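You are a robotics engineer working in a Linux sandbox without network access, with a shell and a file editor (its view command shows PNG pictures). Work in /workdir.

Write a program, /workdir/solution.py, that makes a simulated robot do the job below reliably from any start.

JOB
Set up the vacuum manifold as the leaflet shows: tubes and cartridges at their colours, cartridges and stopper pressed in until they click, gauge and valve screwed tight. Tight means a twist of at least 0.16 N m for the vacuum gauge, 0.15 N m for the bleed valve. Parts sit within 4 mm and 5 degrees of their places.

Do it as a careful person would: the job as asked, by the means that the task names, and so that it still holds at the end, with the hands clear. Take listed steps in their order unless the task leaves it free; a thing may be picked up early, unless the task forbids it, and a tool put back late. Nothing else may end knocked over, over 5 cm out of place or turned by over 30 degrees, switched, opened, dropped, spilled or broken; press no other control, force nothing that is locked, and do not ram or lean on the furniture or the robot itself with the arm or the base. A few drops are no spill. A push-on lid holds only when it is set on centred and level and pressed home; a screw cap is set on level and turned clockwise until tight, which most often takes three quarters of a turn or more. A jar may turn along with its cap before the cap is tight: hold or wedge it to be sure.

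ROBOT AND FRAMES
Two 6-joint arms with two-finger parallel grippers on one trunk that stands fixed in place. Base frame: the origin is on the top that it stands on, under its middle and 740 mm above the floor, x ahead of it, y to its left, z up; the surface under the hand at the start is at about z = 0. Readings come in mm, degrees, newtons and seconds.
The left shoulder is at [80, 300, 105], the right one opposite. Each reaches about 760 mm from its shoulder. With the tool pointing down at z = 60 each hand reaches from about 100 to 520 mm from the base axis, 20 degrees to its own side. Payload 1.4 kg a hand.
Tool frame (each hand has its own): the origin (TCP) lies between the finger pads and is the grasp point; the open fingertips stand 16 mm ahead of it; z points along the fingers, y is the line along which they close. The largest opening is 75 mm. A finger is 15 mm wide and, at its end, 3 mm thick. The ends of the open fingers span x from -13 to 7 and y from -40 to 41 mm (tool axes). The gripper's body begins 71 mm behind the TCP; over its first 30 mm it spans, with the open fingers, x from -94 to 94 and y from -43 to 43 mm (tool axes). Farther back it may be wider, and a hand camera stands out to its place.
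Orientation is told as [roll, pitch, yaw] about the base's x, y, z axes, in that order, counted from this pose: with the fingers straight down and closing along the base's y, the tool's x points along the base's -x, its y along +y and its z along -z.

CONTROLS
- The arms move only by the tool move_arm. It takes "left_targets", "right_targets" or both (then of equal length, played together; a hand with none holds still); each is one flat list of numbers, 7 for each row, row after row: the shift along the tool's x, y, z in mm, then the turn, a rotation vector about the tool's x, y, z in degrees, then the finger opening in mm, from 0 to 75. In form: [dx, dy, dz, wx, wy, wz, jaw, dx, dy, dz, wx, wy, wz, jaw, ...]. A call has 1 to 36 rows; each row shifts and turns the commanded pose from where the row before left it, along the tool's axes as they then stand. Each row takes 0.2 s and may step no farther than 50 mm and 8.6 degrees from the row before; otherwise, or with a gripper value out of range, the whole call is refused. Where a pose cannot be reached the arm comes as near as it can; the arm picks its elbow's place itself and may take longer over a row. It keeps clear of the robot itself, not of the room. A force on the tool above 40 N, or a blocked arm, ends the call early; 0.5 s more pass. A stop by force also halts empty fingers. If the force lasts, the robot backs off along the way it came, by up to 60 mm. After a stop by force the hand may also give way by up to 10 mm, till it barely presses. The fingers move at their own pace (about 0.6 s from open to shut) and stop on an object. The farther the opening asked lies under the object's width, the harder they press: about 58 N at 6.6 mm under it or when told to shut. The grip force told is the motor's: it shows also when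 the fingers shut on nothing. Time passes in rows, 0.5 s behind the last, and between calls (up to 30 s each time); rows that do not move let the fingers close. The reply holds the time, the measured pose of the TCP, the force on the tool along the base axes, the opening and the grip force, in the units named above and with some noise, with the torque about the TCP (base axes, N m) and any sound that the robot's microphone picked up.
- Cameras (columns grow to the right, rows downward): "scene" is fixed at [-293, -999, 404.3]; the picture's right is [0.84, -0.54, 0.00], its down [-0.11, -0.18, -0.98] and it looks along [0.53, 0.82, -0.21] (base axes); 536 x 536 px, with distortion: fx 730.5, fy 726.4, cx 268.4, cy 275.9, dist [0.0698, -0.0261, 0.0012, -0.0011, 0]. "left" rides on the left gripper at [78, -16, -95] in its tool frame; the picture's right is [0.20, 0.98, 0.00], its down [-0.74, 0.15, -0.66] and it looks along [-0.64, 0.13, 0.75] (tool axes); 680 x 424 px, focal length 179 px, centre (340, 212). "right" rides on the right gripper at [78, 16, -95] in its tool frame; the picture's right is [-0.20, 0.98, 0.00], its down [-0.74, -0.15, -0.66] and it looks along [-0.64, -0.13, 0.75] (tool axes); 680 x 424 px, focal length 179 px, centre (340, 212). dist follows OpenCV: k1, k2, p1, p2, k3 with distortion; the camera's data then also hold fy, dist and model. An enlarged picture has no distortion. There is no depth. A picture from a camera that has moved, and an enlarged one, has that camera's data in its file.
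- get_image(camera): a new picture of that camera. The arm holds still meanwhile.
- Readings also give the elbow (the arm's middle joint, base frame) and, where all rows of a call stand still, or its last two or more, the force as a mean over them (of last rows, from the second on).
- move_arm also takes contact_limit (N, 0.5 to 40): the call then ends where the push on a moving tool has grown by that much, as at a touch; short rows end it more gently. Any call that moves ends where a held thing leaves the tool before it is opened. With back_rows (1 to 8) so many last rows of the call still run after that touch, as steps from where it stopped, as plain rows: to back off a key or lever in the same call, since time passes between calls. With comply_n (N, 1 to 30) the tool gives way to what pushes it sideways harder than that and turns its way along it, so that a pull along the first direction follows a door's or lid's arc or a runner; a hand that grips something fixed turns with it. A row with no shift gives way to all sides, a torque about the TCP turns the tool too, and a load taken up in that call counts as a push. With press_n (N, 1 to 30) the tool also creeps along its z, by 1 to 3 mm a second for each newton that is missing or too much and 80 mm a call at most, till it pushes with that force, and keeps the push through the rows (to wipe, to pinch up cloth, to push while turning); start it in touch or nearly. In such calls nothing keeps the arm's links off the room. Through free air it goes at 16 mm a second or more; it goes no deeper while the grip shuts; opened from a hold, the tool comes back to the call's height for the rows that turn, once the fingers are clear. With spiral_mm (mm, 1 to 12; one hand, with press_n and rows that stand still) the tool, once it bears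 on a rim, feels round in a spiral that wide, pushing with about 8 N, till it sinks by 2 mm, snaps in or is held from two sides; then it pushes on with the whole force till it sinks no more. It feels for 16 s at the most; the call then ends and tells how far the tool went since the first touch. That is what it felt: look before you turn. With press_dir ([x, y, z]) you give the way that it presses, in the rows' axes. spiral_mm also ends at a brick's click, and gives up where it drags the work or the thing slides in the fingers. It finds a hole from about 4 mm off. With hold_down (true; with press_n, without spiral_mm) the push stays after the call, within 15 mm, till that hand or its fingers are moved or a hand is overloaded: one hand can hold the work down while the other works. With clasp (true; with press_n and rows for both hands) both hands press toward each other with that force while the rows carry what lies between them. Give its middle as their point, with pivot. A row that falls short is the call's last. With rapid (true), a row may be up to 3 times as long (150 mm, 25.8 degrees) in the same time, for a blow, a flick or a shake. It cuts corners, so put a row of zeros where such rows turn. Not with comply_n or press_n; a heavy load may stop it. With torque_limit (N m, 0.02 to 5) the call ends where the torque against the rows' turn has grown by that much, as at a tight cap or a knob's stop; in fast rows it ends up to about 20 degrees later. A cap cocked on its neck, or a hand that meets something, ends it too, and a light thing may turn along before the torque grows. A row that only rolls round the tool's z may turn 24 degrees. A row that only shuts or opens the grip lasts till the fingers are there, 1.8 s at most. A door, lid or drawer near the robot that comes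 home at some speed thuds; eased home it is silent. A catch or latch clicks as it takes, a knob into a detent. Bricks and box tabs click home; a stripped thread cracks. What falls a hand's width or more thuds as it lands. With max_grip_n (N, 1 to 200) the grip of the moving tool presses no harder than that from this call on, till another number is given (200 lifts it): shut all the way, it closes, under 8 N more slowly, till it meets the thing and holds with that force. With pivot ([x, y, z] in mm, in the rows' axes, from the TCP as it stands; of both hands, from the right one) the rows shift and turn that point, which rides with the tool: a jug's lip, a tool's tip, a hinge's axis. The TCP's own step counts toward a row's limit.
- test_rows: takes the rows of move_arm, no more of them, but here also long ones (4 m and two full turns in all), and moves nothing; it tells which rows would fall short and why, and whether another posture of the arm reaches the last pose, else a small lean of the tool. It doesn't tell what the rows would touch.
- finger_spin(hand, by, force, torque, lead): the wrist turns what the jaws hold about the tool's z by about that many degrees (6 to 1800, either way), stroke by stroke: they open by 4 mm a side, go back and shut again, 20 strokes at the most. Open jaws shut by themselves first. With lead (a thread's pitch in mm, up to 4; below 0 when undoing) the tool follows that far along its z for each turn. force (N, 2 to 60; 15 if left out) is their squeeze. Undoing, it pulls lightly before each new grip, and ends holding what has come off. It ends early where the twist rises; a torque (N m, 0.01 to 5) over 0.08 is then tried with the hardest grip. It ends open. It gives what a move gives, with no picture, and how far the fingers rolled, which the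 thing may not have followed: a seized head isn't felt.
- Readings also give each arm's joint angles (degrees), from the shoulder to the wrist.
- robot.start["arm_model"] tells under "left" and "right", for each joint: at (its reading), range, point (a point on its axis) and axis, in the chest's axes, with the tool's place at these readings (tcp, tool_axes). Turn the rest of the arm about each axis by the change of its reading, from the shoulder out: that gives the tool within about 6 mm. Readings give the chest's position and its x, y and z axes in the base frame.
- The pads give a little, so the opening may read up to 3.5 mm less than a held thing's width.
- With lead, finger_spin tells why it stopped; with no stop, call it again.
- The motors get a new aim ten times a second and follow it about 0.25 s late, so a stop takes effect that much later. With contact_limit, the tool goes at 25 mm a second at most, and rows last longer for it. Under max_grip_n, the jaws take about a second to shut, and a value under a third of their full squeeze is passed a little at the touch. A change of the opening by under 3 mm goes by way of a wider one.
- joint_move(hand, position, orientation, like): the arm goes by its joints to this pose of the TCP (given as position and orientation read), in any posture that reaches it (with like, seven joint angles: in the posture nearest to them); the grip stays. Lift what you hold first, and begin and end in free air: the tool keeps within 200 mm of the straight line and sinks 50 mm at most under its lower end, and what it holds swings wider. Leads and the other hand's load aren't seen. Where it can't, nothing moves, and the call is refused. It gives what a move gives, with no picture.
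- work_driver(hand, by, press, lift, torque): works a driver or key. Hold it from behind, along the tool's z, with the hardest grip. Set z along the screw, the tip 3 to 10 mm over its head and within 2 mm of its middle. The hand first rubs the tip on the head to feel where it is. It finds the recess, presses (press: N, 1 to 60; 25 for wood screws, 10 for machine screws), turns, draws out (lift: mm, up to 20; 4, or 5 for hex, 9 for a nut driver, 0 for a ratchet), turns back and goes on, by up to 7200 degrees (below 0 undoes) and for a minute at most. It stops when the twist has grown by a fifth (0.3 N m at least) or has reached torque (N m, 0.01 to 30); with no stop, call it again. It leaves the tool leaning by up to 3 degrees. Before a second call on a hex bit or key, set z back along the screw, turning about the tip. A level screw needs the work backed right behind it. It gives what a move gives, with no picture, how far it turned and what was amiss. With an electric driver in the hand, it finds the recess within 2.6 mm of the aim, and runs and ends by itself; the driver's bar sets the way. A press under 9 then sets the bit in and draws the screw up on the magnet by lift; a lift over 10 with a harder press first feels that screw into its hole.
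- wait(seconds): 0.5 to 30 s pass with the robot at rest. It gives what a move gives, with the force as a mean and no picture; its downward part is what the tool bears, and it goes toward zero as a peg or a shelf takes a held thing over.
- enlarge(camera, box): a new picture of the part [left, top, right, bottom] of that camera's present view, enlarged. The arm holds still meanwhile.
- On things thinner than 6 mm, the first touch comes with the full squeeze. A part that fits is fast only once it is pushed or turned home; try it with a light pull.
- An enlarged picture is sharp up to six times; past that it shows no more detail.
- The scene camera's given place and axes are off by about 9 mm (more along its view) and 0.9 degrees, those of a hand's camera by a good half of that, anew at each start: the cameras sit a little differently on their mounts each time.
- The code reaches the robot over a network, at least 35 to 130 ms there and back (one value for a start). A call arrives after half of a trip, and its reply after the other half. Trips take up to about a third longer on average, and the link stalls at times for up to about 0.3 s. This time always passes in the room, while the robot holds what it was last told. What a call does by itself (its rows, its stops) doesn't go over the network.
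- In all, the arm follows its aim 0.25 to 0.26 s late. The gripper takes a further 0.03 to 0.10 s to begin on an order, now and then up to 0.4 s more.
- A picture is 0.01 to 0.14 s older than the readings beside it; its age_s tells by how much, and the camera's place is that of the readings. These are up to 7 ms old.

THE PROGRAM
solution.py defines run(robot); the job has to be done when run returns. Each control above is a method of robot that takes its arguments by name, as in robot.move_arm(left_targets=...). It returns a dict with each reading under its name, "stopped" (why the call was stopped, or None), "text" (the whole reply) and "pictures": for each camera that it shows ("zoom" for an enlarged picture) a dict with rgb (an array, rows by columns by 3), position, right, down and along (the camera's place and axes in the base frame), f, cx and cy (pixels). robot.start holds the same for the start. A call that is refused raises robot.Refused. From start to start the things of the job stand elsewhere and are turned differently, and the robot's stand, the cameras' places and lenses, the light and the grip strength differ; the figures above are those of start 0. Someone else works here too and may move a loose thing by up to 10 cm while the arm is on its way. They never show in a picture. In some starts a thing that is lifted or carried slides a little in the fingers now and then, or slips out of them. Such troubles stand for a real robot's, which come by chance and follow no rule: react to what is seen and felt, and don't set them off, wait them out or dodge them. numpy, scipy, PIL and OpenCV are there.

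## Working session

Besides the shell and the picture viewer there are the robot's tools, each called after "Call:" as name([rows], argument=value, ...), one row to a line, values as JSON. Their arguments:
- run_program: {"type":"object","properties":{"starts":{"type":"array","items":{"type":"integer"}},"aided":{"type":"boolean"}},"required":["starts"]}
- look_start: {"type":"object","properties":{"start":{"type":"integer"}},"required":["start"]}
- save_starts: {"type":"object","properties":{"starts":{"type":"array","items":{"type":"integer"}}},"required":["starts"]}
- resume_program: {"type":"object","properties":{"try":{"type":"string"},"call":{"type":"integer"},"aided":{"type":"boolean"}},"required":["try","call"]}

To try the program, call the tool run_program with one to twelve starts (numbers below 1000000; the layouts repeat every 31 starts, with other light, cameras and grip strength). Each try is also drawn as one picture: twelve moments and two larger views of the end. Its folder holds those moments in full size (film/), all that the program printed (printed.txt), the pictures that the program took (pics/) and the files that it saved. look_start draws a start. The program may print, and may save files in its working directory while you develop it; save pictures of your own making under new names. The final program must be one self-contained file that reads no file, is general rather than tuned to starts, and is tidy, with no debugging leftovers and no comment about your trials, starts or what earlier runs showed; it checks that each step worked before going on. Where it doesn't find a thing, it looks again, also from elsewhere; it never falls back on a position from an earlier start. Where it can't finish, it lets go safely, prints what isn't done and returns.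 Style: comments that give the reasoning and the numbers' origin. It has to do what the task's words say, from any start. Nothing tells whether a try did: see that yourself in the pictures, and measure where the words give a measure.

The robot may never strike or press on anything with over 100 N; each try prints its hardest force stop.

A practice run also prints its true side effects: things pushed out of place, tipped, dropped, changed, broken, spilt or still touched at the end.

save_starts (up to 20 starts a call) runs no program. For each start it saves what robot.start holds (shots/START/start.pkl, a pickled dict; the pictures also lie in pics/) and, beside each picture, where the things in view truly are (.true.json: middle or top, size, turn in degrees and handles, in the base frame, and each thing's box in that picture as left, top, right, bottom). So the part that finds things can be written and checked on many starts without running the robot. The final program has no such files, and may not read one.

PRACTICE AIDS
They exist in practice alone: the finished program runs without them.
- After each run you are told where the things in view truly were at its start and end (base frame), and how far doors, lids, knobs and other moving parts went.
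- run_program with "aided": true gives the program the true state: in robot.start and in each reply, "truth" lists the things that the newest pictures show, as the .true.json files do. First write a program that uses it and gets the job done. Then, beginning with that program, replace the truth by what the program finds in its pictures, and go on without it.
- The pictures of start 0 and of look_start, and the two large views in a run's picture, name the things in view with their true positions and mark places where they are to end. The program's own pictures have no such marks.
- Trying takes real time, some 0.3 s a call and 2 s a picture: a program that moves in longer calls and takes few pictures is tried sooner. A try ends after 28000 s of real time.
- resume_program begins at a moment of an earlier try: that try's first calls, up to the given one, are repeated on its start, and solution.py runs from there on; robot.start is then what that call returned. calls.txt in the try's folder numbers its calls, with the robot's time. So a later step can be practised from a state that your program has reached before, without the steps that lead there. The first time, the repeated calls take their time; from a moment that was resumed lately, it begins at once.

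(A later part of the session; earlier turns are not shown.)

```bash
cd /workdir; cat dev/off.py; cat src/e_room.py; grep -n "def gauge_model" -A22 src/c_parts.py; ls runs/046_start26 | head -30
```

```text
import sys; sys.path.insert(0,'/workdir/dev')
import sol
from sol import *
from mont import mont
import pickle,glob
def getshot(run,n,job=None):
    d=pickle.load(open(f'{run}/log/{n:04d}.pkl','rb'))
    p=dict(d['meta']); p['rgb']=cv2.imdecode(d['png'],1)
    s=Shot(p,d['gains']); s.side,s.q,s.cam,s.screens,s.number=d['side'],d['q'],d['cam'],list(d['screens']),n
    s.d=d
    if job is not None: s.cam=job.calibration.camera(s.side,s.q,s.read)
    return s
def hmap(job,path,extra=None):
    r=job.room
    im=cv2.applyColorMap(np.clip(r.heights*255/200,0,255).astype('u1'),cv2.COLORMAP_JET)
    im[(r.heights==0)&~r.floor]=(40,40,40); im[(r.heights==0)&r.floor]=(200,200,200)
    k=4
    im=cv2.resize(im,None,fx=k,fy=k,interpolation=cv2.INTER_NEAREST)
    def px(p): return (int((p[1]-GRID[0,0,1])/CELL*k),int((p[0]-GRID[0,0,0])/CELL*k))
    for t in r.things:
        for pc in t.model.pieces:
            pts=np.array([px(p) for p in put(t.pose,pc)],'i'); cv2.polylines(im,[cv2.convexHull(pts)],True,(0,120,0),1)
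    for p in extra or []: cv2.circle(im,px(p),4,(255,0,255),-1)
    im=np.ascontiguousarray(im[::-1,::-1]); cv2.imwrite(path,im)
def moves(run):
    out=[]
    with open(f'/workdir/runs/{run}/moves.pkl','rb') as f:
        while True:
            try: out.append(pickle.load(f))
            except EOFError: return out
def crop(shot,model,pose,size=(450,450),pad=25,color=True):
    pts,uv,nm=outline(model,shot,pose)
    c=(uv.min(0)+uv.max(0))/2; h=max(np.ptp(uv,axis=0)/np.array(size))*(1+pad/100)
    M=np.array([[1/h,0,size[0]/2-c[0]/h],[0,1/h,size[1]/2-c[1]/h]])
    im=cv2.warpAffine(np.ascontiguousarray(shot.rgb[...,::-1]),M,size,flags=cv2.INTER_CUBIC)
    e,g=snap(shot.layer(model.layer),uv,nm,2)
    for p,a,b in zip(uv@M[:,:2].T+M[:,2],e,g):
        cv2.circle(im,tuple((p*16).round().astype(int).tolist()),12,(0,255,0) if abs(a)<1 and b>model.faint else (0,0,255),-1,cv2.LINE_AA,4)
    cv2.putText(im,str(shot.number),(4,18),0,.6,(0,255,255),2)
    return im
def sheet(ims,cols=3,path='/tmp/w/m.png'):
    while len(ims)%cols: ims.append(ims[0]*0)
    cv2.imwrite(path,np.vstack([np.hstack(ims[i:i+cols]) for i in range(0,len(ims),cols)]))
# ---------------------------------------------------------------------------------------------
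# What is in the way, and paths around it

FAR = 40.0  # clearances beyond this are not told apart
CELL = 6.0  # of the map of the table
GRID = np.stack(np.meshgrid(np.arange(-120, 850, CELL), np.arange(-900, 1250, CELL), indexing="ij"), -1)
LEVELS = vec(0, 10, 20, 32, 45, 60, 80, 100, 130, 165, 200, 240, 280, 330)

# The arm as balls (link, centre, radius); link 6 is the tool.
ARM_BALLS = ([(1, (0, 0, z), 36) for z in (110, 160, 210)] + [(2, (0, 0, 0), 44), (2, (40, 0, 50), 40)]
             + [(2, (x, 0, 60), 31) for x in (90, 130, 170, 210)] + [(3, (0, 0, 0), 38), (3, (70, 0, 40), 40)]
             + [(3, (74 + x, y, 68), 25) for x in (-16, 16) for y in (-16, 16)])  # the rim of the wrist's motor
HAND_BALLS = ([((x, y, z), 15) for x in (-82, -56, -30, -5) for y in (-29, 0, 29) for z in (-69, -88)]
              + [((-44, 0, z), 33) for z in (-115, -142, -170)])


class Thing:
    def __init__(self, kind, model, pose, colour=None):
        self.kind, self.model, self.pose, self.colour = kind, model, pose, colour
        self.name = f"{colour} {kind}" if colour else kind
        self.landmark = None  # its number in the calibration, while it stands still
        self.seat = None  # the thing in which it stands, and how deep
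        self.depth = 0.0
        self.done = False
        self.fresh = False  # it has just been seen from a good side
        self.tried = []  # (arm, grip) of the tries that went wrong

    @property
    def middle(self):
        return put(self.pose, (0, 0, getattr(self.model, "length", 0) / 2))

    def bulk(self):
        return [(self.pose @ place, half, radius) for place, half, radius in self.model.bulk]


def shell(model, step=20):
    """Points all over a model, in rings at most step apart."""
    points = []
    for place, half, radius in model.bulk:
        if radius:
            a = np.arange(8) * np.pi / 4
            around = np.c_[np.cos(a), np.sin(a)] * radius
        else:
            xs, ys = (np.linspace(-h, h, 2 + int(h / 11)) for h in half[:2])
            around = [(x, y) for x in xs for y in ys if abs(x) == half[0] or abs(y) == half[1]]
        points.append(put(place, [(x, y, z) for x, y in around
                                  for z in np.linspace(-half[2], half[2], 2 + int(2 * half[2] / step))]))
    return np.vstack(points)


def hand_balls(side, opening):
    """The hand as points with radii, in the tool frame; the fingers are sampled finely."""
    zs, backs, thicks = np.array(FINGER[::-1], float).T
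    balls = list(HAND_BALLS)
    for z, s in itertools.product((16, 10, 3, -5, -14, -22, -30, -38, -52), (1, -1)):
        back, thick = np.interp(z, zs, backs), np.interp(z, zs, thicks)
        for x in np.linspace(7, back, min(6, 2 + int((7 - back) / 9))):
            balls += [((x, s * (opening / 2 + y), z), 0) for y in ((0, thick) if x in (7, back) else (thick,))]
    lens = vec(81, -16.5 * side, -106)
    balls += [(lens, 19)] + [(lens + t * (vec(-10, 0, -120) - lens), 10) for t in (0.3, 0.55, 0.8)]
    return np.array([b[0] for b in balls], float), np.array([b[1] for b in balls], float)


def arm_bulk(side, q, opening, berth=0):
    """An arm as an obstacle, with so much more around its upper arm and elbow."""
    frames, half = links(side, q), 38 + berth
    boxes = [(1, (-half, -half, 70), (half, half, 262 + half)), (1, (-38, -38, -30), (38, 38, 70)),
             (2, (-40, -38, -40), (270, 38, 95)),
             (3, (-35, -36, -36), (112, 36, 80)), (6, *PALM), (6, (-77, -33, -200), (-11, 33, -100)),
             (6, (-10, -16.5 * side - 16, -126), (98, -16.5 * side + 16, -90))]
    for s, ((z1, _, _), (z0, back, thick)) in itertools.product((1, -1), zip(FINGER, FINGER[1:])):
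        y0, y1 = sorted((s * opening / 2, s * (opening / 2 + thick)))
        boxes.append((6, (back, y0, z0), (7, y1, z1)))
    return [(frames[k] @ slide((vec(*lo) + hi) / 2), (vec(*hi) - lo) / 2, 0.0) for k, lo, hi in boxes]


# The arms' columns and the camera mast between them.
TRUNK = [(slide(66, y, z), vec(*half), radius) for y in (300, -300)
         for z, half, radius in ((75, (48, 48, 75), 48.0), (100, (58, 56, 60), 25.0))]
TRUNK.append((slide(-10, 0, 300), vec(62, 62, 300), 62.0))
# The mast as it shows: a wide foot and a thin pole.
MAST = [put(slide(-10, 0, 0) @ turn(Z, np.arange(0, 360, 30)), [(radius, 0, 0), (radius, 0, top)]).reshape(-1, 3)
        for radius, top in ((52, 110), (36, 600))]
# The plates that the columns stand on; the robot refuses to come within 60 mm above them.
FEET = [(slide(59, y, 30), vec(40, 103, 32), 0.0) for y in (300, -300)]


def bulk_distance(points, radii, bulk, far=FAR):
    """Distance from each ball to the nearest of the rounded boxes; true up to half of far."""
    out = np.full(len(points), float(far))
    columns = np.ascontiguousarray(points.T)
    lo, hi, pad = columns.min(1), columns.max(1), far / 2 + radii.max()
    for place, half, radius in bulk:
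        middle, extent = place[:3, 3], abs(place[:3, :3]) @ half + pad
        if (middle + extent < lo).any() or (middle - extent > hi).any():
            continue
        near = np.flatnonzero(abs(columns[1] - middle[1]) < extent[1])
        near = near[(abs(columns[0, near] - middle[0]) < extent[0]) & (abs(columns[2, near] - middle[2]) < extent[2])]
        x, y, z = (abs((points[near] - middle) @ place[:3, :3]) - half + (radius, radius, 0)).T
        flat = np.hypot(np.maximum(x, 0), np.maximum(y, 0)) + np.minimum(np.maximum(x, y), 0) - radius
        gap = np.hypot(np.maximum(flat, 0), np.maximum(z, 0)) + np.minimum(np.maximum(flat, z), 0)
        out[near] = np.minimum(out[near], gap - radii[near])
    return out


def silhouette(shot, pieces, grow):
    """Mask of where convex pieces (corners in the base frame) appear in a picture."""
    mask = np.zeros(shot.rgb.shape[:2], "u1")
    for piece in pieces:
        local = put(inv(shot.cam), piece)
        front, behind = local[local[:, 2] > 15], local[local[:, 2] <= 15]
        if len(front):
            t = (front[:, None, 2:] - 15) / (front[:, None, 2:] - behind[:, 2:])
            cut = (front[:, None] + t * (behind - front[:, None])).reshape(-1, 3)
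            cv2.fillConvexPoly(mask, cv2.convexHull(np.rint(shot.pixels(np.vstack([front, cut]))).astype("i")), 1)
    return cv2.dilate(mask, np.ones((2 * grow + 1,) * 2, "u1")) > 0


class Room:
    """The known things, the walls, and a map of whatever else stands on the table."""

    def __init__(self):
        self.things = []
        self.floor = np.zeros(GRID.shape[:2], bool)  # where the bare table has been seen
        self.walls = self.clutter = None
        self.heights, self.board = np.zeros(GRID.shape[:2]), np.zeros(GRID.shape[:2], bool)

    def of_kind(self, kind, colour=None):
        return [t for t in self.things if t.kind == kind and colour in (None, t.colour)]

    def one(self, kind):
        return next(iter(self.of_kind(kind)), None)

    def vacant(self, pose, but=None):
        """Whether no small thing has its tip in the hole at that pose."""
        return all(t is but or not hasattr(t.model, "length") or norm(t.pose[:3, 3] - pose[:3, 3]) > 12 for t in self.things)

    def chart(self, shots):
        """Carves the map: a place is free if the table is seen through it from anywhere.

        It is taken if it shows something unknown in every picture that has it in view.
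        """
        cells = GRID.reshape(-1, 2)
        votes = np.zeros((3, len(LEVELS), len(cells)), "u1")
        known = [put(t.pose, p) for t in self.things if t.kind != "tank" for p in t.model.pieces]
        for shot in shots:
            shot.known = shot.known | silhouette(shot, known, int(2 + shot.f / 90))  # they may be gone by now
            state = np.where(shot.robot | shot.known, 0,
                             np.where(shot.mask("bare"), 1, 3 - shot.mask("table"))).astype("u1")
            back = inv(shot.cam).astype("f")
            flat = cells.astype("f") @ back[:3, :2].T + back[:3, 3]
            for k, z in enumerate(LEVELS):
                local = flat + z * back[:3, 2]
                uv = shot.pixels(local)
                seen = np.flatnonzero(shot.inside(uv) & (local[:, 2] > 20) & (local[:, 2] < 750)
                                      & (norm(local, axis=1) < 3.5 * (shot.cam[2, 3] - z)))
                votes[:, k, seen] += shot.sample(state, uv[seen]) == vec(1, 2, 3)[:, None]
            shot.cache.clear()
        free, uneven, foreign = votes.reshape((3, -1) + GRID.shape[:2])
        taken = uneven + foreign
        self.floor = ndimage.binary_opening((free[0] > 0) & (free[0] >= taken[0]), iterations=2)
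        # The walls lie beyond the table; behind its front edge, where the robot stands, is open air.
        home = [(-450, -440), (-450, 440), (430, -440), (430, 440)]
        self.walls = hull(np.vstack([cv2.convexHull(GRID[self.floor].astype("f"))[:, 0], home]))
        solid = (free == 0) & (taken > 0)
        solid[0] = (taken[0] > free[0]) & (GRID[..., 0] > 130)
        # Of a shiny cup only the mouth differs from the table: what is under such a place counts as taken.
        patches = ndimage.label(ndimage.binary_opening(((free + uneven == 0) & (foreign > 1))[6], np.ones((3, 3))))[0]
        mouths = (np.bincount(patches.ravel()) < 90)[patches]
        solid[:7] |= ndimage.binary_dilation(mouths, iterations=2) & ndimage.binary_dilation(solid[0], iterations=4)
        solid[4:] |= (free[4:] == 0) & solid[3]
        # What is seen from one side only seems to reach up to the camera; near the arms that would pen them in.
        solid[8:] &= (taken[8:] > 3) | (GRID[..., 0] > 480)
        self.heights = np.r_[0, LEVELS[1:], 400][np.cumprod(solid, 0).sum(0)]
        self.heights = ndimage.grey_opening(self.heights, 2)
        if self.one("tank") is not None:
            self.lean_board(self.one("tank").pose[:2, 3])
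        self.fill_clutter()

    def lean_board(self, tank):
        """Seen from the front, the leaflet's board behind the tank carves like a wall. It leans back by 30 degrees."""
        x, y = GRID[:, :1, 0], GRID[0, :, 1]
        foot = np.where((self.heights > 130) & (x > tank[0] + 60), x, 999).min(0)
        middle = abs(y - tank[1]).argmin()
        runs = ndimage.label((foot < foot[middle] + 50) & (abs(y - tank[1]) < 300))[0]
        slope = 15 + np.maximum(x - ndimage.minimum_filter1d(foot, 15) + CELL, 0) / math.tan(math.radians(26))
        self.board = (runs == runs[middle]) & (x >= foot) & (self.heights > 100)
        self.heights = np.where(self.board, np.minimum(self.heights, slope), self.heights)

    def fill_clutter(self):
        """Distance to the clutter from each voxel. What is low and next to a known thing is only its shadow."""
        points = np.c_[GRID.reshape(-1, 2), np.full(GRID[..., 0].size, 6.0)]
        for thing in self.things:
            gap = bulk_distance(points, np.zeros(len(points)), thing.bulk(), 80).reshape(self.heights.shape)
            reach, low = (20, 25) if hasattr(thing.model, "length") else (32, 170)
            self.heights[(gap < 9) | ((gap < reach) & (self.heights < low))] = 0
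        empty = np.arange(CELL / 2, 400, CELL) > self.heights[..., None]
        self.clutter = np.minimum(np.stack([ndimage.distance_transform_edt(e) * CELL if not e.all() else e * 99.0
                                            for e in np.moveaxis(empty, 2, 0)], 2), 99).astype("f")
        for k in range(1, self.clutter.shape[2]):
            self.clutter[..., k] = np.minimum(self.clutter[..., k], self.clutter[..., k - 1] + 0.8 * CELL)

    def open_at(self, point):
        """Whether a point is over the table and not inside tall clutter."""
        cell = np.clip(np.rint((point[:2] - GRID[0, 0]) / CELL).astype(int), 0, vec(*GRID.shape[:2]).astype(int) - 1)
        return ((self.walls[:, :2] @ point[:2] + self.walls[:, 2]).max() < 0 and self.heights[tuple(cell)] < 100
                and not self.board[tuple(cell)])

    def distance(self, points, radii, ignore=(), extra=(), table=True):
        """Clearance of each ball. The fingers may come close to the flat table, so it counts as 7 mm farther."""
        bulk = [b for t in self.things if t not in ignore for b in t.bulk()] + list(extra)
        out = np.minimum(bulk_distance(points, radii, bulk), points[:, 2] - radii + 7 if table else FAR)
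        if self.walls is not None:
            index = np.rint((points - (*GRID[0, 0], CELL / 2)) / CELL).astype(int)
            gap = self.clutter[tuple(np.clip(index, 0, np.array(self.clutter.shape) - 1).T)] - CELL / 2
            out = np.minimum(out, gap - radii)
            outer = np.flatnonzero((abs(points[:, 1]) > 350) | (points[:, 0] > 350))
            gap = -(points[outer, :2] @ self.walls[:, :2].T + self.walls[:, 2]).max(1)
            out[outer] = np.minimum(out[outer], gap - radii[outer])
        return out
160:def gauge_model():
161-    m = Model(1.0)
162-    m.cone(0, 1, 3.8, 4.8, rims=(1, 0))
163-    m.cone(1, 10, 4.8, rims=(0, 0))
164-    m.cone(10, 29.9, 7.7, rims=(0, 0))
165-    m.cone(29.9, 32, 18.9, 21)
166-    m.cone(32, 51.7, 21, rims=(0, 0), paint="black")
167-    m.ring(EYE, 51.7, 18.95)  # the white dial
168-    m.spots(put(turn(Z, np.arange(0, 360, 30)), (11, 0, 51.7)), Z, "white", 2)
169-    m.spots(put(turn(Z, np.arange(0, 360, 30)), (16, 0, 29.9)), -Z, "black", 6)  # its side mirrors the table
170-    return slim(m, 52, [(21, 90, 0), (52.5, 180, 0), (3.8, 62.4, 0), (0, 0, 0)], ("black", 42, 1200), (0.0, 0.012))
171-
172-
173-def finger_model(side):
174-    """Outline of the fully open fingers, in the frame of the nominal camera."""
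175-    m, back = Model(0.8), inv(nominal_camera(side))
176-    for s in (1, -1):
177-        inner = [(5, 0, 16.5), (-4, 0, 16.5)], [(-8.5, 0, 13), (-19.4, 0, 0), (-26.7, 0, -11), (-34.8, 0, -22)]
178-        outer = [(7, 2.5, 12), (6.8, 6.55, -10)], [(7.6, 8.3, -17), (8.1, 17.4, -40)]
179-        tip = [(6.3, 0.2, 15.5), (6.3, 2.2, 15.5)]
180-        for chain in (*inner, *outer, tip):
181-            m.gap = 0.25 if chain is tip else 0.8
182-            ends = put(back, [(x, s * (37.5 + y), z) for x, y, z in chain])
c209.pkl
c240.pkl
c273.pkl
c305.pkl
c354.pkl
c370.pkl
c449.pkl
c567.pkl
c568.pkl
c569.pkl
c570.pkl
c571.pkl
c572.pkl
calls.txt
end.pkl
film
film.png
fit
found.pkl
lid.pkl
log
moves.pkl
pics
printed.txt
rack.pkl
say.txt
solution.py
tube.pkl
```

```bash
cd /workdir; cat src/f_arm.py
```

```text
# ---------------------------------------------------------------------------------------------
# An arm: its readings, its pictures and its moves

PARK = vec(-10, -30, 95, 70, 90, 0)  # drawn in and high, over the robot's own foot
ASIDES = PARK + np.outer((-35, -50, -20, -65, 0, 25), (1, 0, 0, 0, 0, 0))  # the same, swung outward; the best first
BERTH = 30.0  # the robot itself keeps a hand about so far from the other arm's elbow
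JOINT_REACH = vec(6, 6, 6, 4.5, 3.5, 2.5)  # about how many mm the hand moves for a degree of each joint
STIFFNESS = vec(80, 80, 80, 10, 10, 10)  # of the joints, N m per radian
ROOMY = 20.0  # clearance on the way: the arm trails its command and cuts corners by about 10 mm
OVERHEAD = 112.0  # a loose thing may be where it was not seen; the tallest, a tube in its stand, has 104 mm


class Trouble(Exception):
    """A step did not go as it should."""


class Lost(Trouble):
    """A thing is not where it should be."""

    def __init__(self, thing, why, dropped=False):
        super().__init__(f"the {thing.name} {why}")
        self.thing, self.dropped = thing, dropped


class Arm:
    def __init__(self, robot, name, room, calibration):
        self.robot, self.name, self.room, self.calibration = robot, name, room, calibration
        self.side, self.other = (1 if name == "left" else -1), None
        self.crowded = False  # whether the other arm has been in its way
        self.clicked = False  # whether a click has been heard since this was last cleared
        self.take(robot.start)
        self.command, self.bias, self.jaw = self.read, EYE, min(75.0, self.width)
        self.certainty = np.zeros((6, 6))  # how well the commanded pose is known; a stop leaves it unknown
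        self.aside = PARK  # where it waits while the other arm works
        self.held = self.choice = None  # the thing in the hand, and the grip that was chosen for it
        self.grip, self.grips = None, []  # its pose in the tool frame, and the single measures of that
        self.closed = 0.0  # the opening at which the fingers met it
        self.mount = self.eye = nominal_camera(self.side)  # the camera's pose in the tool frame: as told, as measured
        self.random = np.random.default_rng(0)
        # The gripper's grey body fills the bottom of each picture and tells the camera's colour cast.
        grey = robot.start["pictures"][name]["rgb"][340:415, 305:375].reshape(-1, 3).mean(0) + 1
        self.gains = grey.mean() / grey

    def take(self, reply):
        angles = Rotation.from_euler("xyz", reply[self.name + "_orientation"], degrees=True)
        self.read = frame(angles.as_matrix(), reply[self.name + "_position"]) @ TOOL_DOWN
        self.q = np.delete(reply[self.name + "_joint angles"], 2)
        self.width, self.squeeze = reply[self.name + "_width"], reply[self.name + "_grasp_force"]
        self.clicked |= any("snap" in line or "click" in line for line in reply["text"].splitlines() if "heard" in line)
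        self.force, self.torque = (np.array(reply[self.name + k]) for k in ("_contact_force", "_ft_torque"))

    @property
    def tip(self):
        """From the tool frame that the readings go by to that of the real fingers."""
        return self.mount @ exp6(self.calibration.terms[self.side][MOUNT]) @ inv(self.eye)

    @property
    def tool(self):
        """Where the fingers truly are."""
        return correction(self.side, self.calibration.terms[self.side], self.q) @ self.read @ self.tip

    @property
    def posture(self):
        """The joint angles that truly go with that pose."""
        q = inverse(self.side, self.tool)
        return self.q if np.isnan(q).any() else q

    def as_read(self, poses):
        """What the readings will be when the fingers are at these poses."""
        read = wanted = poses @ inv(self.tip)
        for _ in range(2):
            q = inverse(self.side, read)
            q = np.where(np.isnan(q), vec(0, 70, 16, 40, 90, 0), q)
            read = inv(correction(self.side, self.calibration.terms[self.side], q)) @ wanted
        return read

    # Pictures

    def develop(self, picture):
        shot = Shot(picture, self.gains)
        shot.side, shot.q = self.side, self.q
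        shot.read[:3, 3] = put(self.read, self.mount[:3, 3])  # the place that comes with it is a little off
        shot.screens = [hull(put(inv(self.eye), piece)) for piece in hand_pieces(self.width)]
        shot.cam = self.calibration.camera(self.side, shot.q, shot.read)
        self.log(shot, picture)  #dbg
        return shot

    def robot_mask(self, shot):
        """Where the robot itself shows in a picture."""
        bulk = TRUNK[:-1] + arm_bulk(self.side, self.q, 0)[:3] + arm_bulk(-self.side, self.other.q, 0)[:7]
        pieces = MAST + [put(self.tool, piece) for piece in hand_pieces(self.width + 4)]
        pieces.append(put(self.tool, corners((-96, -50, -110), (14, 50, -50))))
        return silhouette(shot, pieces + [put(place, corners(-half, half)) for place, half, _ in bulk],
                          int(shot.f / 25))

    def picture(self, box=None):
        if box is None:
            return self.develop(self.robot.get_image(camera=self.name)["pictures"][self.name])
        return self.develop(self.robot.enlarge(camera=self.name, box=[int(v) for v in box])["pictures"]["zoom"])

    def pixels(self, points):
        """Where points fall in the plain picture, and which are in front of the camera."""
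        local = put(inv(self.tool @ self.eye), points)
        return (340, 212) + 179.3 * local[:, :2] / np.maximum(local[:, 2:], 1), local[:, 2] > 20

    def zoom(self, points, slack=8.0):
        """The largest picture, up to 4 px a mm, that holds the points with some mm of slack around them."""
        points = np.asarray(points, float)
        least = max(1 / 6, 179.3 / 4 / max(60, np.median(put(inv(self.tool @ self.eye), points)[:, 2])))
        uv, ahead = self.pixels((points[:, None] + slack * np.vstack([np.eye(3), -np.eye(3)])).reshape(-1, 3))
        uv = np.clip(uv[ahead] if ahead.any() else uv, 0, (680, 424))
        full = vec(680, 424)
        size = np.floor(full * np.clip((np.ptp(uv, axis=0) / full).max(), least, 1))
        corner = np.clip(np.rint((uv.min(0) + uv.max(0) - size) / 2), 0, full - size)
        return self.picture([*corner, *(corner + size)])

    def find_fingers(self):
        """Measures where the camera sits relative to the open fingers. Returns whether it worked."""
        shot, model = self.picture((204, 127, 476, 297)), finger_model(self.side)
        shot.cam, shot.screens = EYE, []
        tries = sorted((shifted(model, shot, slide(0, 0, z), 55) for z in range(-18, 19, 3)), key=lambda t: -t[0])
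        fit = max((refine(model, [shot], pose, EYE, sigmas(6, 6, 7, 0.2, 0.2, 0.3)) for _, pose in tries[:3]),
                  key=lambda f: f.good)
        say(self.name, "fingers", round(fit.good, 2), fit.pose[:3, 3].round(1))  #dbg
        if fit.good > 0.75:
            self.eye = nominal_camera(self.side) @ inv(fit.pose)
        return fit.good > 0.75

    # Clearance and paths

    def clearance(self, poses, opening, load=None, ignore=(), q=None, alone=False):
        """Least clearance of the arm at each tool pose, with load: points that it carries.

        Alone, it reckons with the other arm standing aside.
        """
        q = np.nan_to_num(inverse(self.side, poses)) if q is None else q
        frames = links(self.side, q)
        points, radii = hand_balls(self.side, opening)
        if load is not None:
            points, radii = np.vstack([points, load]), np.r_[radii, np.zeros(len(load))]
        hand = put(poses, points)
        own = bulk_distance((hand @ frames[1][:, :3, :3] + inv(frames[1])[:, None, :3, 3]).reshape(-1, 3),
                            np.tile(radii, len(q)), [(slide(0, 0, 140), vec(34, 34, 140), 34.0)])
        arm = np.stack([put(frames[k], centre) for k, centre, _ in ARM_BALLS], 1)
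        radii = np.r_[radii, [r for _, _, r in ARM_BALLS]]
        other = self.other.aside if alone else self.other.posture
        extra = TRUNK + FEET + arm_bulk(-self.side, other, self.other.width, BERTH)
        gaps = self.room.distance(np.concatenate([hand, arm], 1).reshape(-1, 3), np.tile(radii, len(q)),
                                  (self.held, *ignore), extra).reshape(len(q), -1)
        gaps[:, -len(ARM_BALLS)] += 2 * ROOMY  # the upper arm starts at its own column
        return np.minimum(gaps.min(1), own.reshape(len(q), -1).min(1) + 5)

    def lowest(self, poses, opening, load=None):
        """Height of the lowest point of the hand and its load."""
        points, radii = hand_balls(self.side, opening)
        low = (put(poses, points)[..., 2] - radii).min(-1)
        return low if load is None else np.minimum(low, put(poses, load)[..., 2].min(-1))

    @property
    def load(self):
        return None if self.held is None else put(self.grip, shell(self.held.model))

    def route(self, goal):
        """Joint angles of a clear way to the goal, by a search among raised and random postures."""
        start, load = self.posture, self.load

        def length(a, b):
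            return norm((a - b) * JOINT_REACH, axis=-1)

        def room_at(q):
            poses = forward(self.side, q)
            gaps = np.minimum(self.clearance(poses, self.width, load, q=q), ROOMY + 3 * margin(q))
            if self.held is not None and self.held.kind in ("rack", "lid"):  # carried about level
                gaps[(poses @ self.grip)[:, 2, 2] < 0.85] = -1
            return np.c_[gaps, self.lowest(poses, self.width, load)]

        ends = room_at(np.array([start, goal]))
        ends -= np.c_[(1.5, 1.5), 1.5 + 0.12 * ends[:, 1]]

        def free(q, roomy):
            """Near the ends of the way there may be as little room as at the ends themselves."""
            growth = vec(0.12, 0.25) * (roomy / ROOMY) ** 1.5
            near = [np.maximum(end + length(q, at)[:, None] * growth, np.minimum(end + length(q, at)[:, None] / 3, 3.5))
                    for end, at in zip(ends, (start, goal))]
            return (room_at(q) >= np.minimum(np.minimum(*near), (roomy, OVERHEAD * roomy / ROOMY))).all(1)

        def clear(a, b, roomy):
            return free(np.linspace(a, b, 3 + int(length(a, b) / 14)), roomy).all()

        if clear(start, goal, ROOMY):
            return np.array([start, goal])
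        for roomy, count in ((ROOMY, 60), (ROOMY, 200), (0.65 * ROOMY, 300), (0.4 * ROOMY, 400)):
            nodes = self.postures(start, goal, count)
            nodes = np.vstack([start, goal, nodes[free(nodes, roomy)]])
            cost = length(nodes[:, None], nodes) + 40
            heap, reached, checks = [(0.0, 0.0, 0, 0)], {}, 0
            while heap and 1 not in reached and checks < 5 * count:
                _, spent, node, parent = heapq.heappop(heap)
                checks += node not in reached
                if node not in reached and (node == 0 or clear(nodes[parent], nodes[node], roomy)):
                    reached[node] = parent
                    for k in {1, *np.argsort(cost[node])[:25]} - set(reached):
                        heapq.heappush(heap, (spent + cost[node, k] + 1.6 * cost[k, 1] * (k != 1),
                                              spent + cost[node, k], k, node))
            if 1 in reached:
                path = [1]
                while path[-1]:
                    path.append(reached[path[-1]])
                return nodes[path[::-1]]
        raise Trouble(f"the {self.name} arm has no clear way")

    def postures(self, start, goal, count):
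        """Postures on the way between two, with the hand raised, drawn in and tilted by random amounts."""
        r = self.random.uniform(size=(6, 3 * count))
        share = np.clip(r[0] * 2 - 0.5, 0, 1)[:, None]
        poses = forward(self.side, start + share * (goal - start))
        out = unit((poses[:, :3, 3] - arm_base(self.side)) * (1, 1, 0))
        poses[:, :3, 3] += r[1, :, None] * (260 * r[2, :, None] * Z - 170 * (r[3, :, None] - 0.25) * out)
        tilt = np.cross(out, Z) * np.radians(55 * r[1] * (r[4] - 0.3))[:, None]
        poses[:, :3, :3] = Rotation.from_rotvec(tilt).as_matrix() @ poses[:, :3, :3]
        q = inverse(self.side, poses)
        # Some more lie around the parking posture, and some close around the ends.
        noise, parked, close = self.random.normal(size=q.shape), r[5] < 0.15, r[5] > 0.75
        q[parked] = (PARK + noise * (35, 15, 15, 15, 25, 40))[parked]
        q[close] = (np.where(share < 0.5, start, goal) + noise * (15 + 70 * r[1, :, None]) / JOINT_REACH)[close]
        return q[margin(q) > 4][:count]

    # Moves

    def send(self, commands, **options):
        """Plays commanded poses as rows. Returns the reply of the last call."""
        q = inverse(self.side, np.array(commands))
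        inside = np.clip(q, JOINT_LOW, JOINT_HIGH)  # the joints' errors can take a command past a limit
        commands = np.where((abs(inside - q) > 0).any(1)[:, None, None], forward(self.side, inside), commands)
        commands = np.concatenate([[self.command], commands])
        gaps, twists = distance(commands[:-1], commands[1:])
        commands = np.concatenate([between(a, b, 1 + int(max(gap / 48, twist / 8.3)))  # a row's limits
                                   for a, b, gap, twist in zip(commands, commands[1:], gaps, twists)])
        steps = log6(inv(np.concatenate([[self.command], commands[:-1]])) @ commands)
        rows = np.c_[steps[:, :3], np.degrees(steps[:, 3:]), np.full(len(steps), self.jaw)]
        for first in range(0, len(rows), 36):
            reply = self.robot.move_arm(**{self.name + "_targets": rows[first:first + 36].ravel().tolist()}, **options)
            self.take(reply)
            self.other.take(reply)
            self.command = commands[:first + 36][-1]
            self.note(reply, options)  #dbg
            if "out of reach" in reply["text"]:
                reply = {**reply, "stopped": reply["stopped"] or "out of reach"}
                self.crowded = "other arm" in reply["text"]
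            if reply["stopped"]:
                self.command, self.bias, self.certainty = self.read, EYE, np.zeros((6, 6))
                break
        if self.held is not None:
            self.held.pose = self.tool @ self.grip
            if "left the tool" in (reply["stopped"] or "") or self.width < self.closed / 2 or self.squeeze < 4:
                self.feel_hold()
        return reply

    def feel_hold(self):
        """After a slip, lets the fingers close on what is left between them, and tells by their opening what that is."""
        thing = self.held
        self.take(self.robot.move_arm(**{self.name + "_targets": [0.0] * 7 * 6}))
        say("   felt", self.width, "of", self.closed, "grip", self.squeeze)  #dbg
        if self.width < 2.0:
            self.held = None
            raise Lost(thing, "slipped out of the fingers", dropped=True)
        if self.width < self.closed - 3.5:  # by a thinner part of it
            self.choice, self.closed = self.choice.at(self.grip), self.width
            self.choice.makeshift = True
            raise Trouble(f"the {thing.name} has slid in the fingers")

    def follow(self, poses, speed, still=0, **options):
        """Runs along closely spaced true poses at up to speed mm a row, easing in and out."""
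        commands = np.concatenate([[self.command], self.as_read(poses) @ self.bias])
        gap, twist = distance(commands[:-1], commands[1:])
        course = np.r_[0, np.cumsum(np.maximum(gap / speed, twist / np.minimum(7.0, speed / 3)) + 1e-9)]
        marks = [0.0]
        while marks[-1] < course[-1]:
            ease = 0.35 + 0.6 * min(marks[-1], course[-1] - marks[-1]) if np.max(speed) > 10 else 1
            marks.append(marks[-1] + min(1, ease))
        at = np.interp(vec(*marks[1:]) * course[-1] / marks[-1], course, np.arange(len(course)))
        i = np.minimum(at.astype(int), len(commands) - 2)
        rows = commands[i] @ exp6(log6(inv(commands[i]) @ commands[i + 1]) * (at - i)[:, None])
        return self.send(list(rows) + [rows[-1]] * still, **options)

    def line(self, goal, speed=12.0, **options):
        """Straight to a true pose. It is mostly the way back, on which what made up for the lag would add to it."""
        start, self.bias = self.tool, EYE
        return self.follow(between(start, goal, 1 + int(distance(start, goal)[0] / 25)), speed, **options)

    def travel(self, goal):
        """To a true pose or to joint angles, around everything."""
        q = goal if goal.ndim == 1 else inverse(self.side, goal)
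        if margin(q) < 0:
            raise Trouble(f"the {self.name} arm cannot reach there")
        for _ in range(3):
            path = self.route(q)
            dense = np.vstack([np.linspace(a, b, 2 + int(abs(a - b).max() / 2))[1:] for a, b in zip(path, path[1:])])
            poses = forward(self.side, dense)
            gaps = self.clearance(poses, self.width, self.load, q=dense)
            roomy = np.flatnonzero(gaps > 9)
            if not len(roomy):
                return self.edge(poses)
            self.edge(poses[:roomy[0]])
            self.bias, main = EYE, slice(roomy[0], roomy[-1] + 1)
            # The faster it goes, the more it cuts corners.
            reply = self.follow(poses[main], np.clip(2 * ndimage.minimum_filter1d(gaps, 5)[main], 8, 40), still=2)
            if reply["stopped"] and (reply["stopped"] != "out of reach" or self.crowded):
                break
            if not reply["stopped"]:
                self.locate_command()
                if distance(self.tool, poses[roomy[-1]])[0] < 22:
                    if main.stop < len(poses) or self.held is not None and self.held.kind in LANDMARKS:  # these sag
                        self.make_up(poses[roomy[-1]], 0.6)
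                    return self.edge(poses[main.stop:])
        raise Trouble(f"the {self.name} arm was stopped on its way: {reply['stopped']}")

    def edge(self, poses):
        """Goes along a tight stretch of a way in steps of about 15 mm, each making up for the lag of the last."""
        gaps, twists = distance(np.concatenate([[self.tool], poses])[:-1], poses) if len(poses) else (0, 0)
        counts = np.cumsum(np.maximum(gaps, 2.5 * twists)) // 15
        for pose in poses[np.diff(counts, append=np.inf)[:len(poses)] > 0]:
            if norm(self.step(pose)) > 20:
                raise Trouble(f"something holds the {self.name} hand back")
            self.make_up(pose, 0.6)

    def choose_aside(self):
        """Chooses where to wait: clear of the walls and, if it has been in the other's way, farthest from that hand."""
        worth = np.minimum(self.clearance(forward(self.side, ASIDES), 75), ROOMY + 10)
        if self.other.crowded:
            worth += norm(links(self.side, ASIDES)[2][:, :3, 3] - self.other.tool[:3, 3], axis=1) / 10
        self.aside, self.other.crowded = ASIDES[worth.argmax()], False

    def stand_aside(self):
        if abs(self.posture - self.aside).max() > 5:
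            self.travel(self.aside)

    def locate_command(self):
        """The rows are relative to a pose that is never told; each rest in free air shows it to 4 mm and 0.7 degrees."""
        if self.held is None or self.held.kind not in LANDMARKS or not self.certainty.any():
            lag = sigmas(4, 4, 4, 0.7, 0.7, 0.7)
            rows, gaps = adjoint(inv(self.command)) / lag[:, None], log6(inv(self.command) @ self.read) / lag
            say("   command off", gaps[:3] * 4) if norm(gaps[:3]) > 2.5 else None  #dbg
            self.certainty = 0.9 * self.certainty + rows.T @ rows
            self.command = exp6(np.linalg.solve(self.certainty, rows.T @ gaps)) @ self.command

    def make_up(self, pose, share=0.8):
        """Lets the next moves make up for a share of the tool's lag behind that pose."""
        self.bias = exp6(share * log6(inv(self.tool) @ pose)) @ self.bias

    def step(self, pose):
        """A short move to a true pose. Returns by how much the held thing's tip, or the tool, misses its place."""
        aim = self.as_read(pose) @ self.bias
        gap, twist = distance(self.command, aim)
        reply = self.send(between(self.command, aim, 1 + int(max(gap / 6, twist / 3))))
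        if reply["stopped"]:
            raise Trouble(f"the {self.name} arm was stopped: {reply['stopped']}")
        tip = np.zeros(3) if self.held is None else self.grip[:3, 3]
        say("      step", put(self.tool, tip) - put(pose, tip))  #dbg
        return put(self.tool, tip) - put(pose, tip)

    def creep(self, poses):
        """Steps through true poses in free air. Returns the last miss.

        Friction makes the tool lag by up to a centimetre, but steadily while it goes one way: each step
        makes up for the lag that the steps before have shown.
        """
        for k, pose in enumerate(poses):
            miss = self.step(pose)
            if norm(miss) > (16, 11, 7)[min(k, 2)]:
                raise Trouble(f"something holds the {self.name} hand back")
            self.make_up(pose)
        return miss

    def jaws(self, opening, **options):
        self.jaw = float(np.clip(opening, 0, 75))
        return self.send([self.command] * 2, **options)

    def retreat(self):
        """Draws the empty hand out of close quarters: along the fingers or upward, whichever has more room."""
        tool = self.tool
        ways = np.array([between(tool, slide(0, 0, up) @ tool @ slide(0, 0, -back), 5)
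                         for up, back in ((0, 40), (20, 20), (40, 0), (0, 20))])
        gaps = self.clearance(ways.reshape(-1, 4, 4), self.width).reshape(4, 5)
        worth = np.where(margin(inverse(self.side, ways)).min(1) > 0, np.minimum(gaps, 12).sum(1) + (9, 0, 0, 0), -999)
        if self.clearance(tool[None], self.width)[0] < ROOMY and worth.max() > -999:
            self.line(ways[worth.argmax(), -1])

    def spin(self, pose):
        """By how much the hand is turned about the axis of a thing that it holds at that pose."""
        return heading((inv(pose) @ self.tool @ self.grip)[:3, 0])

    def swing(self, pose, angle, height, still=0, **options):
        """Brings the fingers to the opening last set, then turns the hand about that axis to the angle."""
        now = self.spin(pose)
        spins = np.r_[np.linspace(now, angle, 2 + int(abs(angle - now) / 7))[1:], [angle] * still]
        rows = self.as_read(slide(0, 0, height) @ pose @ turn(Z, spins) @ inv(self.grip)) @ self.bias
        return self.send([self.command, *rows], **options)

    def braced(self, poses, force):
        """Commands with which the soft joints hold the tool at true poses while the held thing pushes down."""
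        reads = self.as_read(poses) @ self.bias
        q, tip = inverse(self.side, reads), put(reads, self.grip[:3, 3])
        torques = np.stack([(np.cross(tip - f[..., :3, 3], -force * Z / 1000) * (f[..., :3, :3] @ axis)).sum(-1)
                            for f, axis in zip(links(self.side, q), joint_axes(self.side))], -1)
        return forward(self.side, q + np.degrees(torques / STIFFNESS))

    def push(self, pose, force):
        """Pushes the held thing down with about that force. Returns by how much its tip misses its place."""
        aim = self.braced(pose, force)
        gap, twist = distance(self.command, aim)
        self.send(between(self.command, aim, 1 + int(max(gap / 3, twist / 1.5))))
        say("      push", force, (self.tool @ self.grip - pose @ self.grip)[:3, 3], self.force, self.clicked)  #dbg
        return (self.tool @ self.grip - pose @ self.grip)[:3, 3]
```

```bash
cd /workdir; cat src/z_dev.py; grep -n "def load" -A25 src/y_dev.py; head -30 runs/046_start26/printed.txt; sed -n 440,470p runs/046_start26/calls.txt | cut -c1-200
```

```text
import resource, traceback


def resume(robot, path):
    job, DEV["calls"], DEV["n"] = load(path)
    for a in job.arms:
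        a.robot = robot
    return job


def _skip(job, thing, trouble):
    if "no grip takes" in str(trouble) and len(thing.tried) > 6:
        print(DEV["calls"], "SKIP", trouble, thing.middle.round())
        dump(job, f"skip{DEV['calls']}", False)
        if thing.kind in ("rack", "lid"):
            raise Trouble("skip")
        thing.done = True
        return True


def _mark(job, thing):
    if thing.done and not any(not t.done for k in STEPS if thing.kind in k for t in job.room.things if t.kind in k):
        dump(job, thing.kind if thing.kind in ("rack", "tube", "lid", "cartridge") else "screws" if thing.kind in THREADS else "cocks", False)
    elif not any(a.held for a in job.arms):
        dump(job, f"c{DEV['calls']}", False, light=True)


def _cap(job):
    troubles = open("say.txt", "a+"); troubles.seek(0); troubles = troubles.read().count("TROUBLE")
    if DEV["calls"] > CAP[0] or troubles > CAP[1]:
        raise Trouble(f"dev cap: {DEV['calls']} calls, {troubles} troubles")


def _contact(job, arm, pose):
    thing = arm.held
    if thing.kind in LANDMARKS: return
    seat = job.room.one("lid")
    shot = arm.zoom(np.vstack([put(thing.pose, corners((-14, -14, -4), (14, 14, 20)))]), 2)
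    job.finder.screen(shot, thing, seat)
    job.finder.show("contact " + thing.name, thing.model, shot, refine(thing.model, [shot], thing.pose, thing.pose, sigmas(.01, .01, .01, .01, .01, .01), reaches=(2,)))
    say("   contact at", thing.pose[:3, 3] - pose[:3, 3], "toward", unit(((arm.tool @ arm.eye)[:3, 3] - thing.pose[:3, 3]) * (1, 1, 0)).round(2).tolist(), "tilt", thing.pose[:2, 2] * 57.3)


STRESS = {}
_real_deliver = Job.deliver


def _deliver(self, arm, place):
    thing = arm.held
    if thing.kind in STRESS and not arm.choice.makeshift:
        fixture = self.room.one(STRESS[thing.kind])
        count, top = 3000, fixture.pose[2, 3] + TOPS[fixture.kind]
        r = arm.random.uniform(-1, 1, (5, count))
        middle = put(arm.grip, put(inv(thing.pose), thing.middle))
        tools = turn(Z, 180 * r[0]) @ turn(X, 20 * r[1]) @ turn(Y, 60 * r[2]) @ TOOL_DOWN
        spots = put(fixture.pose, np.c_[r[3:].T * (fixture.model.bulk[0][1][:2] - 20), 0 * r[0]])
        tools[:, :3, 3] = spots - tools[:, :3, :3] @ middle
        tools[:, 2, 3] += top + 9 - arm.lowest(tools, arm.choice.opening, arm.load)
        tools = tools[margin(inverse(arm.side, stages(tools, 0)[:3])).min(0) > 6]
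        tools = tools[np.argsort(put(tools, middle)[:, 2])][:300]
        for tool in tools[arm.clearance(tools, arm.choice.opening, arm.load) > 8][:1] if len(tools) else ():
            arm.travel(slide(0, 0, LIFT) @ tool)
            arm.line(tool)
            del STRESS[thing.kind]
            arm.held = None
            arm.jaws(arm.choice.opening)
            arm.line(arm.tool @ slide(0, 0, -40))
            print(DEV["calls"], "TEST DROP", thing.name, "on", fixture.kind, thing.middle.round())
            thing.pose = slide(-35, 45, 0) @ thing.pose
            raise Lost(thing, "test drop", dropped=True)
    return _real_deliver(self, arm, place)


Job.deliver = _deliver
CAP = 2000, 18
DEV.update(contact=_contact, skip=_skip, mark=_mark, cap=_cap)
exec(open("/workdir/dev/conf.py").read())


def run(robot):
    robot = Counted(robot)
    job = None
    for number, plan_ in DROPS.items():
        other = pickle.load(open(f"/workdir/shots/{number}/start.pkl", "rb"))
        if abs(other["pictures"]["scene"]["rgb"].astype(float) - robot.start["pictures"]["scene"]["rgb"]).mean() < 6:
            STRESS.update(plan_)
            print("stress", number, STRESS)
    try:
        if RESUME:
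            job = resume(robot, RESUME)
        else:
            job = Job(robot)
            job.prepare()
            dump(job, "found")
        if not SURVEY:
            job.assemble()
    except (Trouble, robot.Refused) as trouble:
        print("stopped:", trouble)
    except Exception:
        traceback.print_exc(file=sys.stdout)
    dump(job, "end")
    if not SURVEY:
        job.withdraw()
        print("not done:", job.undone(), "rss", resource.getrusage(0).ru_maxrss // 1000)
103:def load(path):
104-    table = {"blank": _blank, **{f"L{k}": m for k, m in LANDMARKS.items()}, **{f"P{k}": m for k, (m, _) in PARTS.items()}}
105-    class U(pickle.Unpickler):
106-        def persistent_load(self, key):
107-            return table[key]
108-    out = U(open(path, "rb")).load()
109-    job = out[0]
110-    if job.room.clutter is None: job.room.fill_clutter()
111-    job.room.__dict__.setdefault("board", np.zeros(GRID.shape[:2], bool))
112-    job.__dict__.setdefault("goes", collections.Counter()); job.__dict__.setdefault("presses", collections.Counter())
113-    for a in job.arms:
114-        for k, v in dict(certainty=np.zeros((6, 6)), clicked=False, crowded=False, choice=None, closed=0, squeeze=0, grips=[]).items(): a.__dict__.setdefault(k, v)
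115-    for s in job.finder.overview:
116-        s.__dict__.setdefault("known", False); s.__dict__.setdefault("pale", 1.0)
117-    for k in ("twists", "narrow"): job.__dict__.setdefault(k, collections.Counter())
118-    for t in job.room.things:
119-        t.__dict__.setdefault("fresh", False); t.__dict__.setdefault("tried", [])
120-    return out
CHECKPOINT found call 143 cpu 29 
trying anew: the lid slipped out of the fingers
the valve is tight at 0.43 N m
trying anew: the gauge slipped out of the fingers
trying anew: no grip takes the gauge
trying anew: no grip takes the gauge
trying anew: the gauge cannot be taken where it seems to be
trying anew: no grip takes the gauge
trying anew: no grip takes the gauge
trying anew: the gauge cannot be taken where it seems to be
trying anew: no grip takes the gauge
trying anew: no grip takes the gauge
trying anew: the gauge cannot be taken where it seems to be
trying anew: no grip takes the gauge
trying anew: no grip takes the gauge
trying anew: the gauge cannot be taken where it seems to be
trying anew: no grip takes the gauge
trying anew: no grip takes the gauge
trying anew: the gauge cannot be taken where it seems to be
trying anew: no grip takes the gauge
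trying anew: no grip takes the gauge
stopped: dev cap: 572 calls, 19 troubles
CHECKPOINT end call 572 cpu 497 {'move_arm': (313, 1032, 2515), 'enlarge': (232, 388, 0), 'get_image': (27, 39, 0)}
not done: ['red cartridge', 'blue cartridge', 'purple cartridge', 'stopcock', 'stopcock', 'yellow cartridge', 'stopper', 'stopcock', 'stopcock', 'stopcock', 'green cartridge', 'gauge'] rss 314
440 619.3 s move_arm
441 624.1 s move_arm
442 628.5 s move_arm
443 630.8 s move_arm
444 632.8 s move_arm
445 635.2 s move_arm
446 636.4 s move_arm
447 638.0 s move_arm
448 638.1 s enlarge
449 638.4 s enlarge
450 660.8 s move_arm
451 660.9 s enlarge
452 662.2 s move_arm
453 663.2 s move_arm
454 664.2 s move_arm
455 665.0 s move_arm
456 666.0 s move_arm
457 667.6 s move_arm
458 668.6 s move_arm
459 671.9 s move_arm
460 673.8 s move_arm
461 675.4 s move_arm
462 681.3 s move_arm
463 681.4 s enlarge
464 684.9 s move_arm
465 684.9 s enlarge
466 689.4 s move_arm
467 689.5 s enlarge
468 689.6 s enlarge
469 696.2 s move_arm
470 696.3 s enlarge
```

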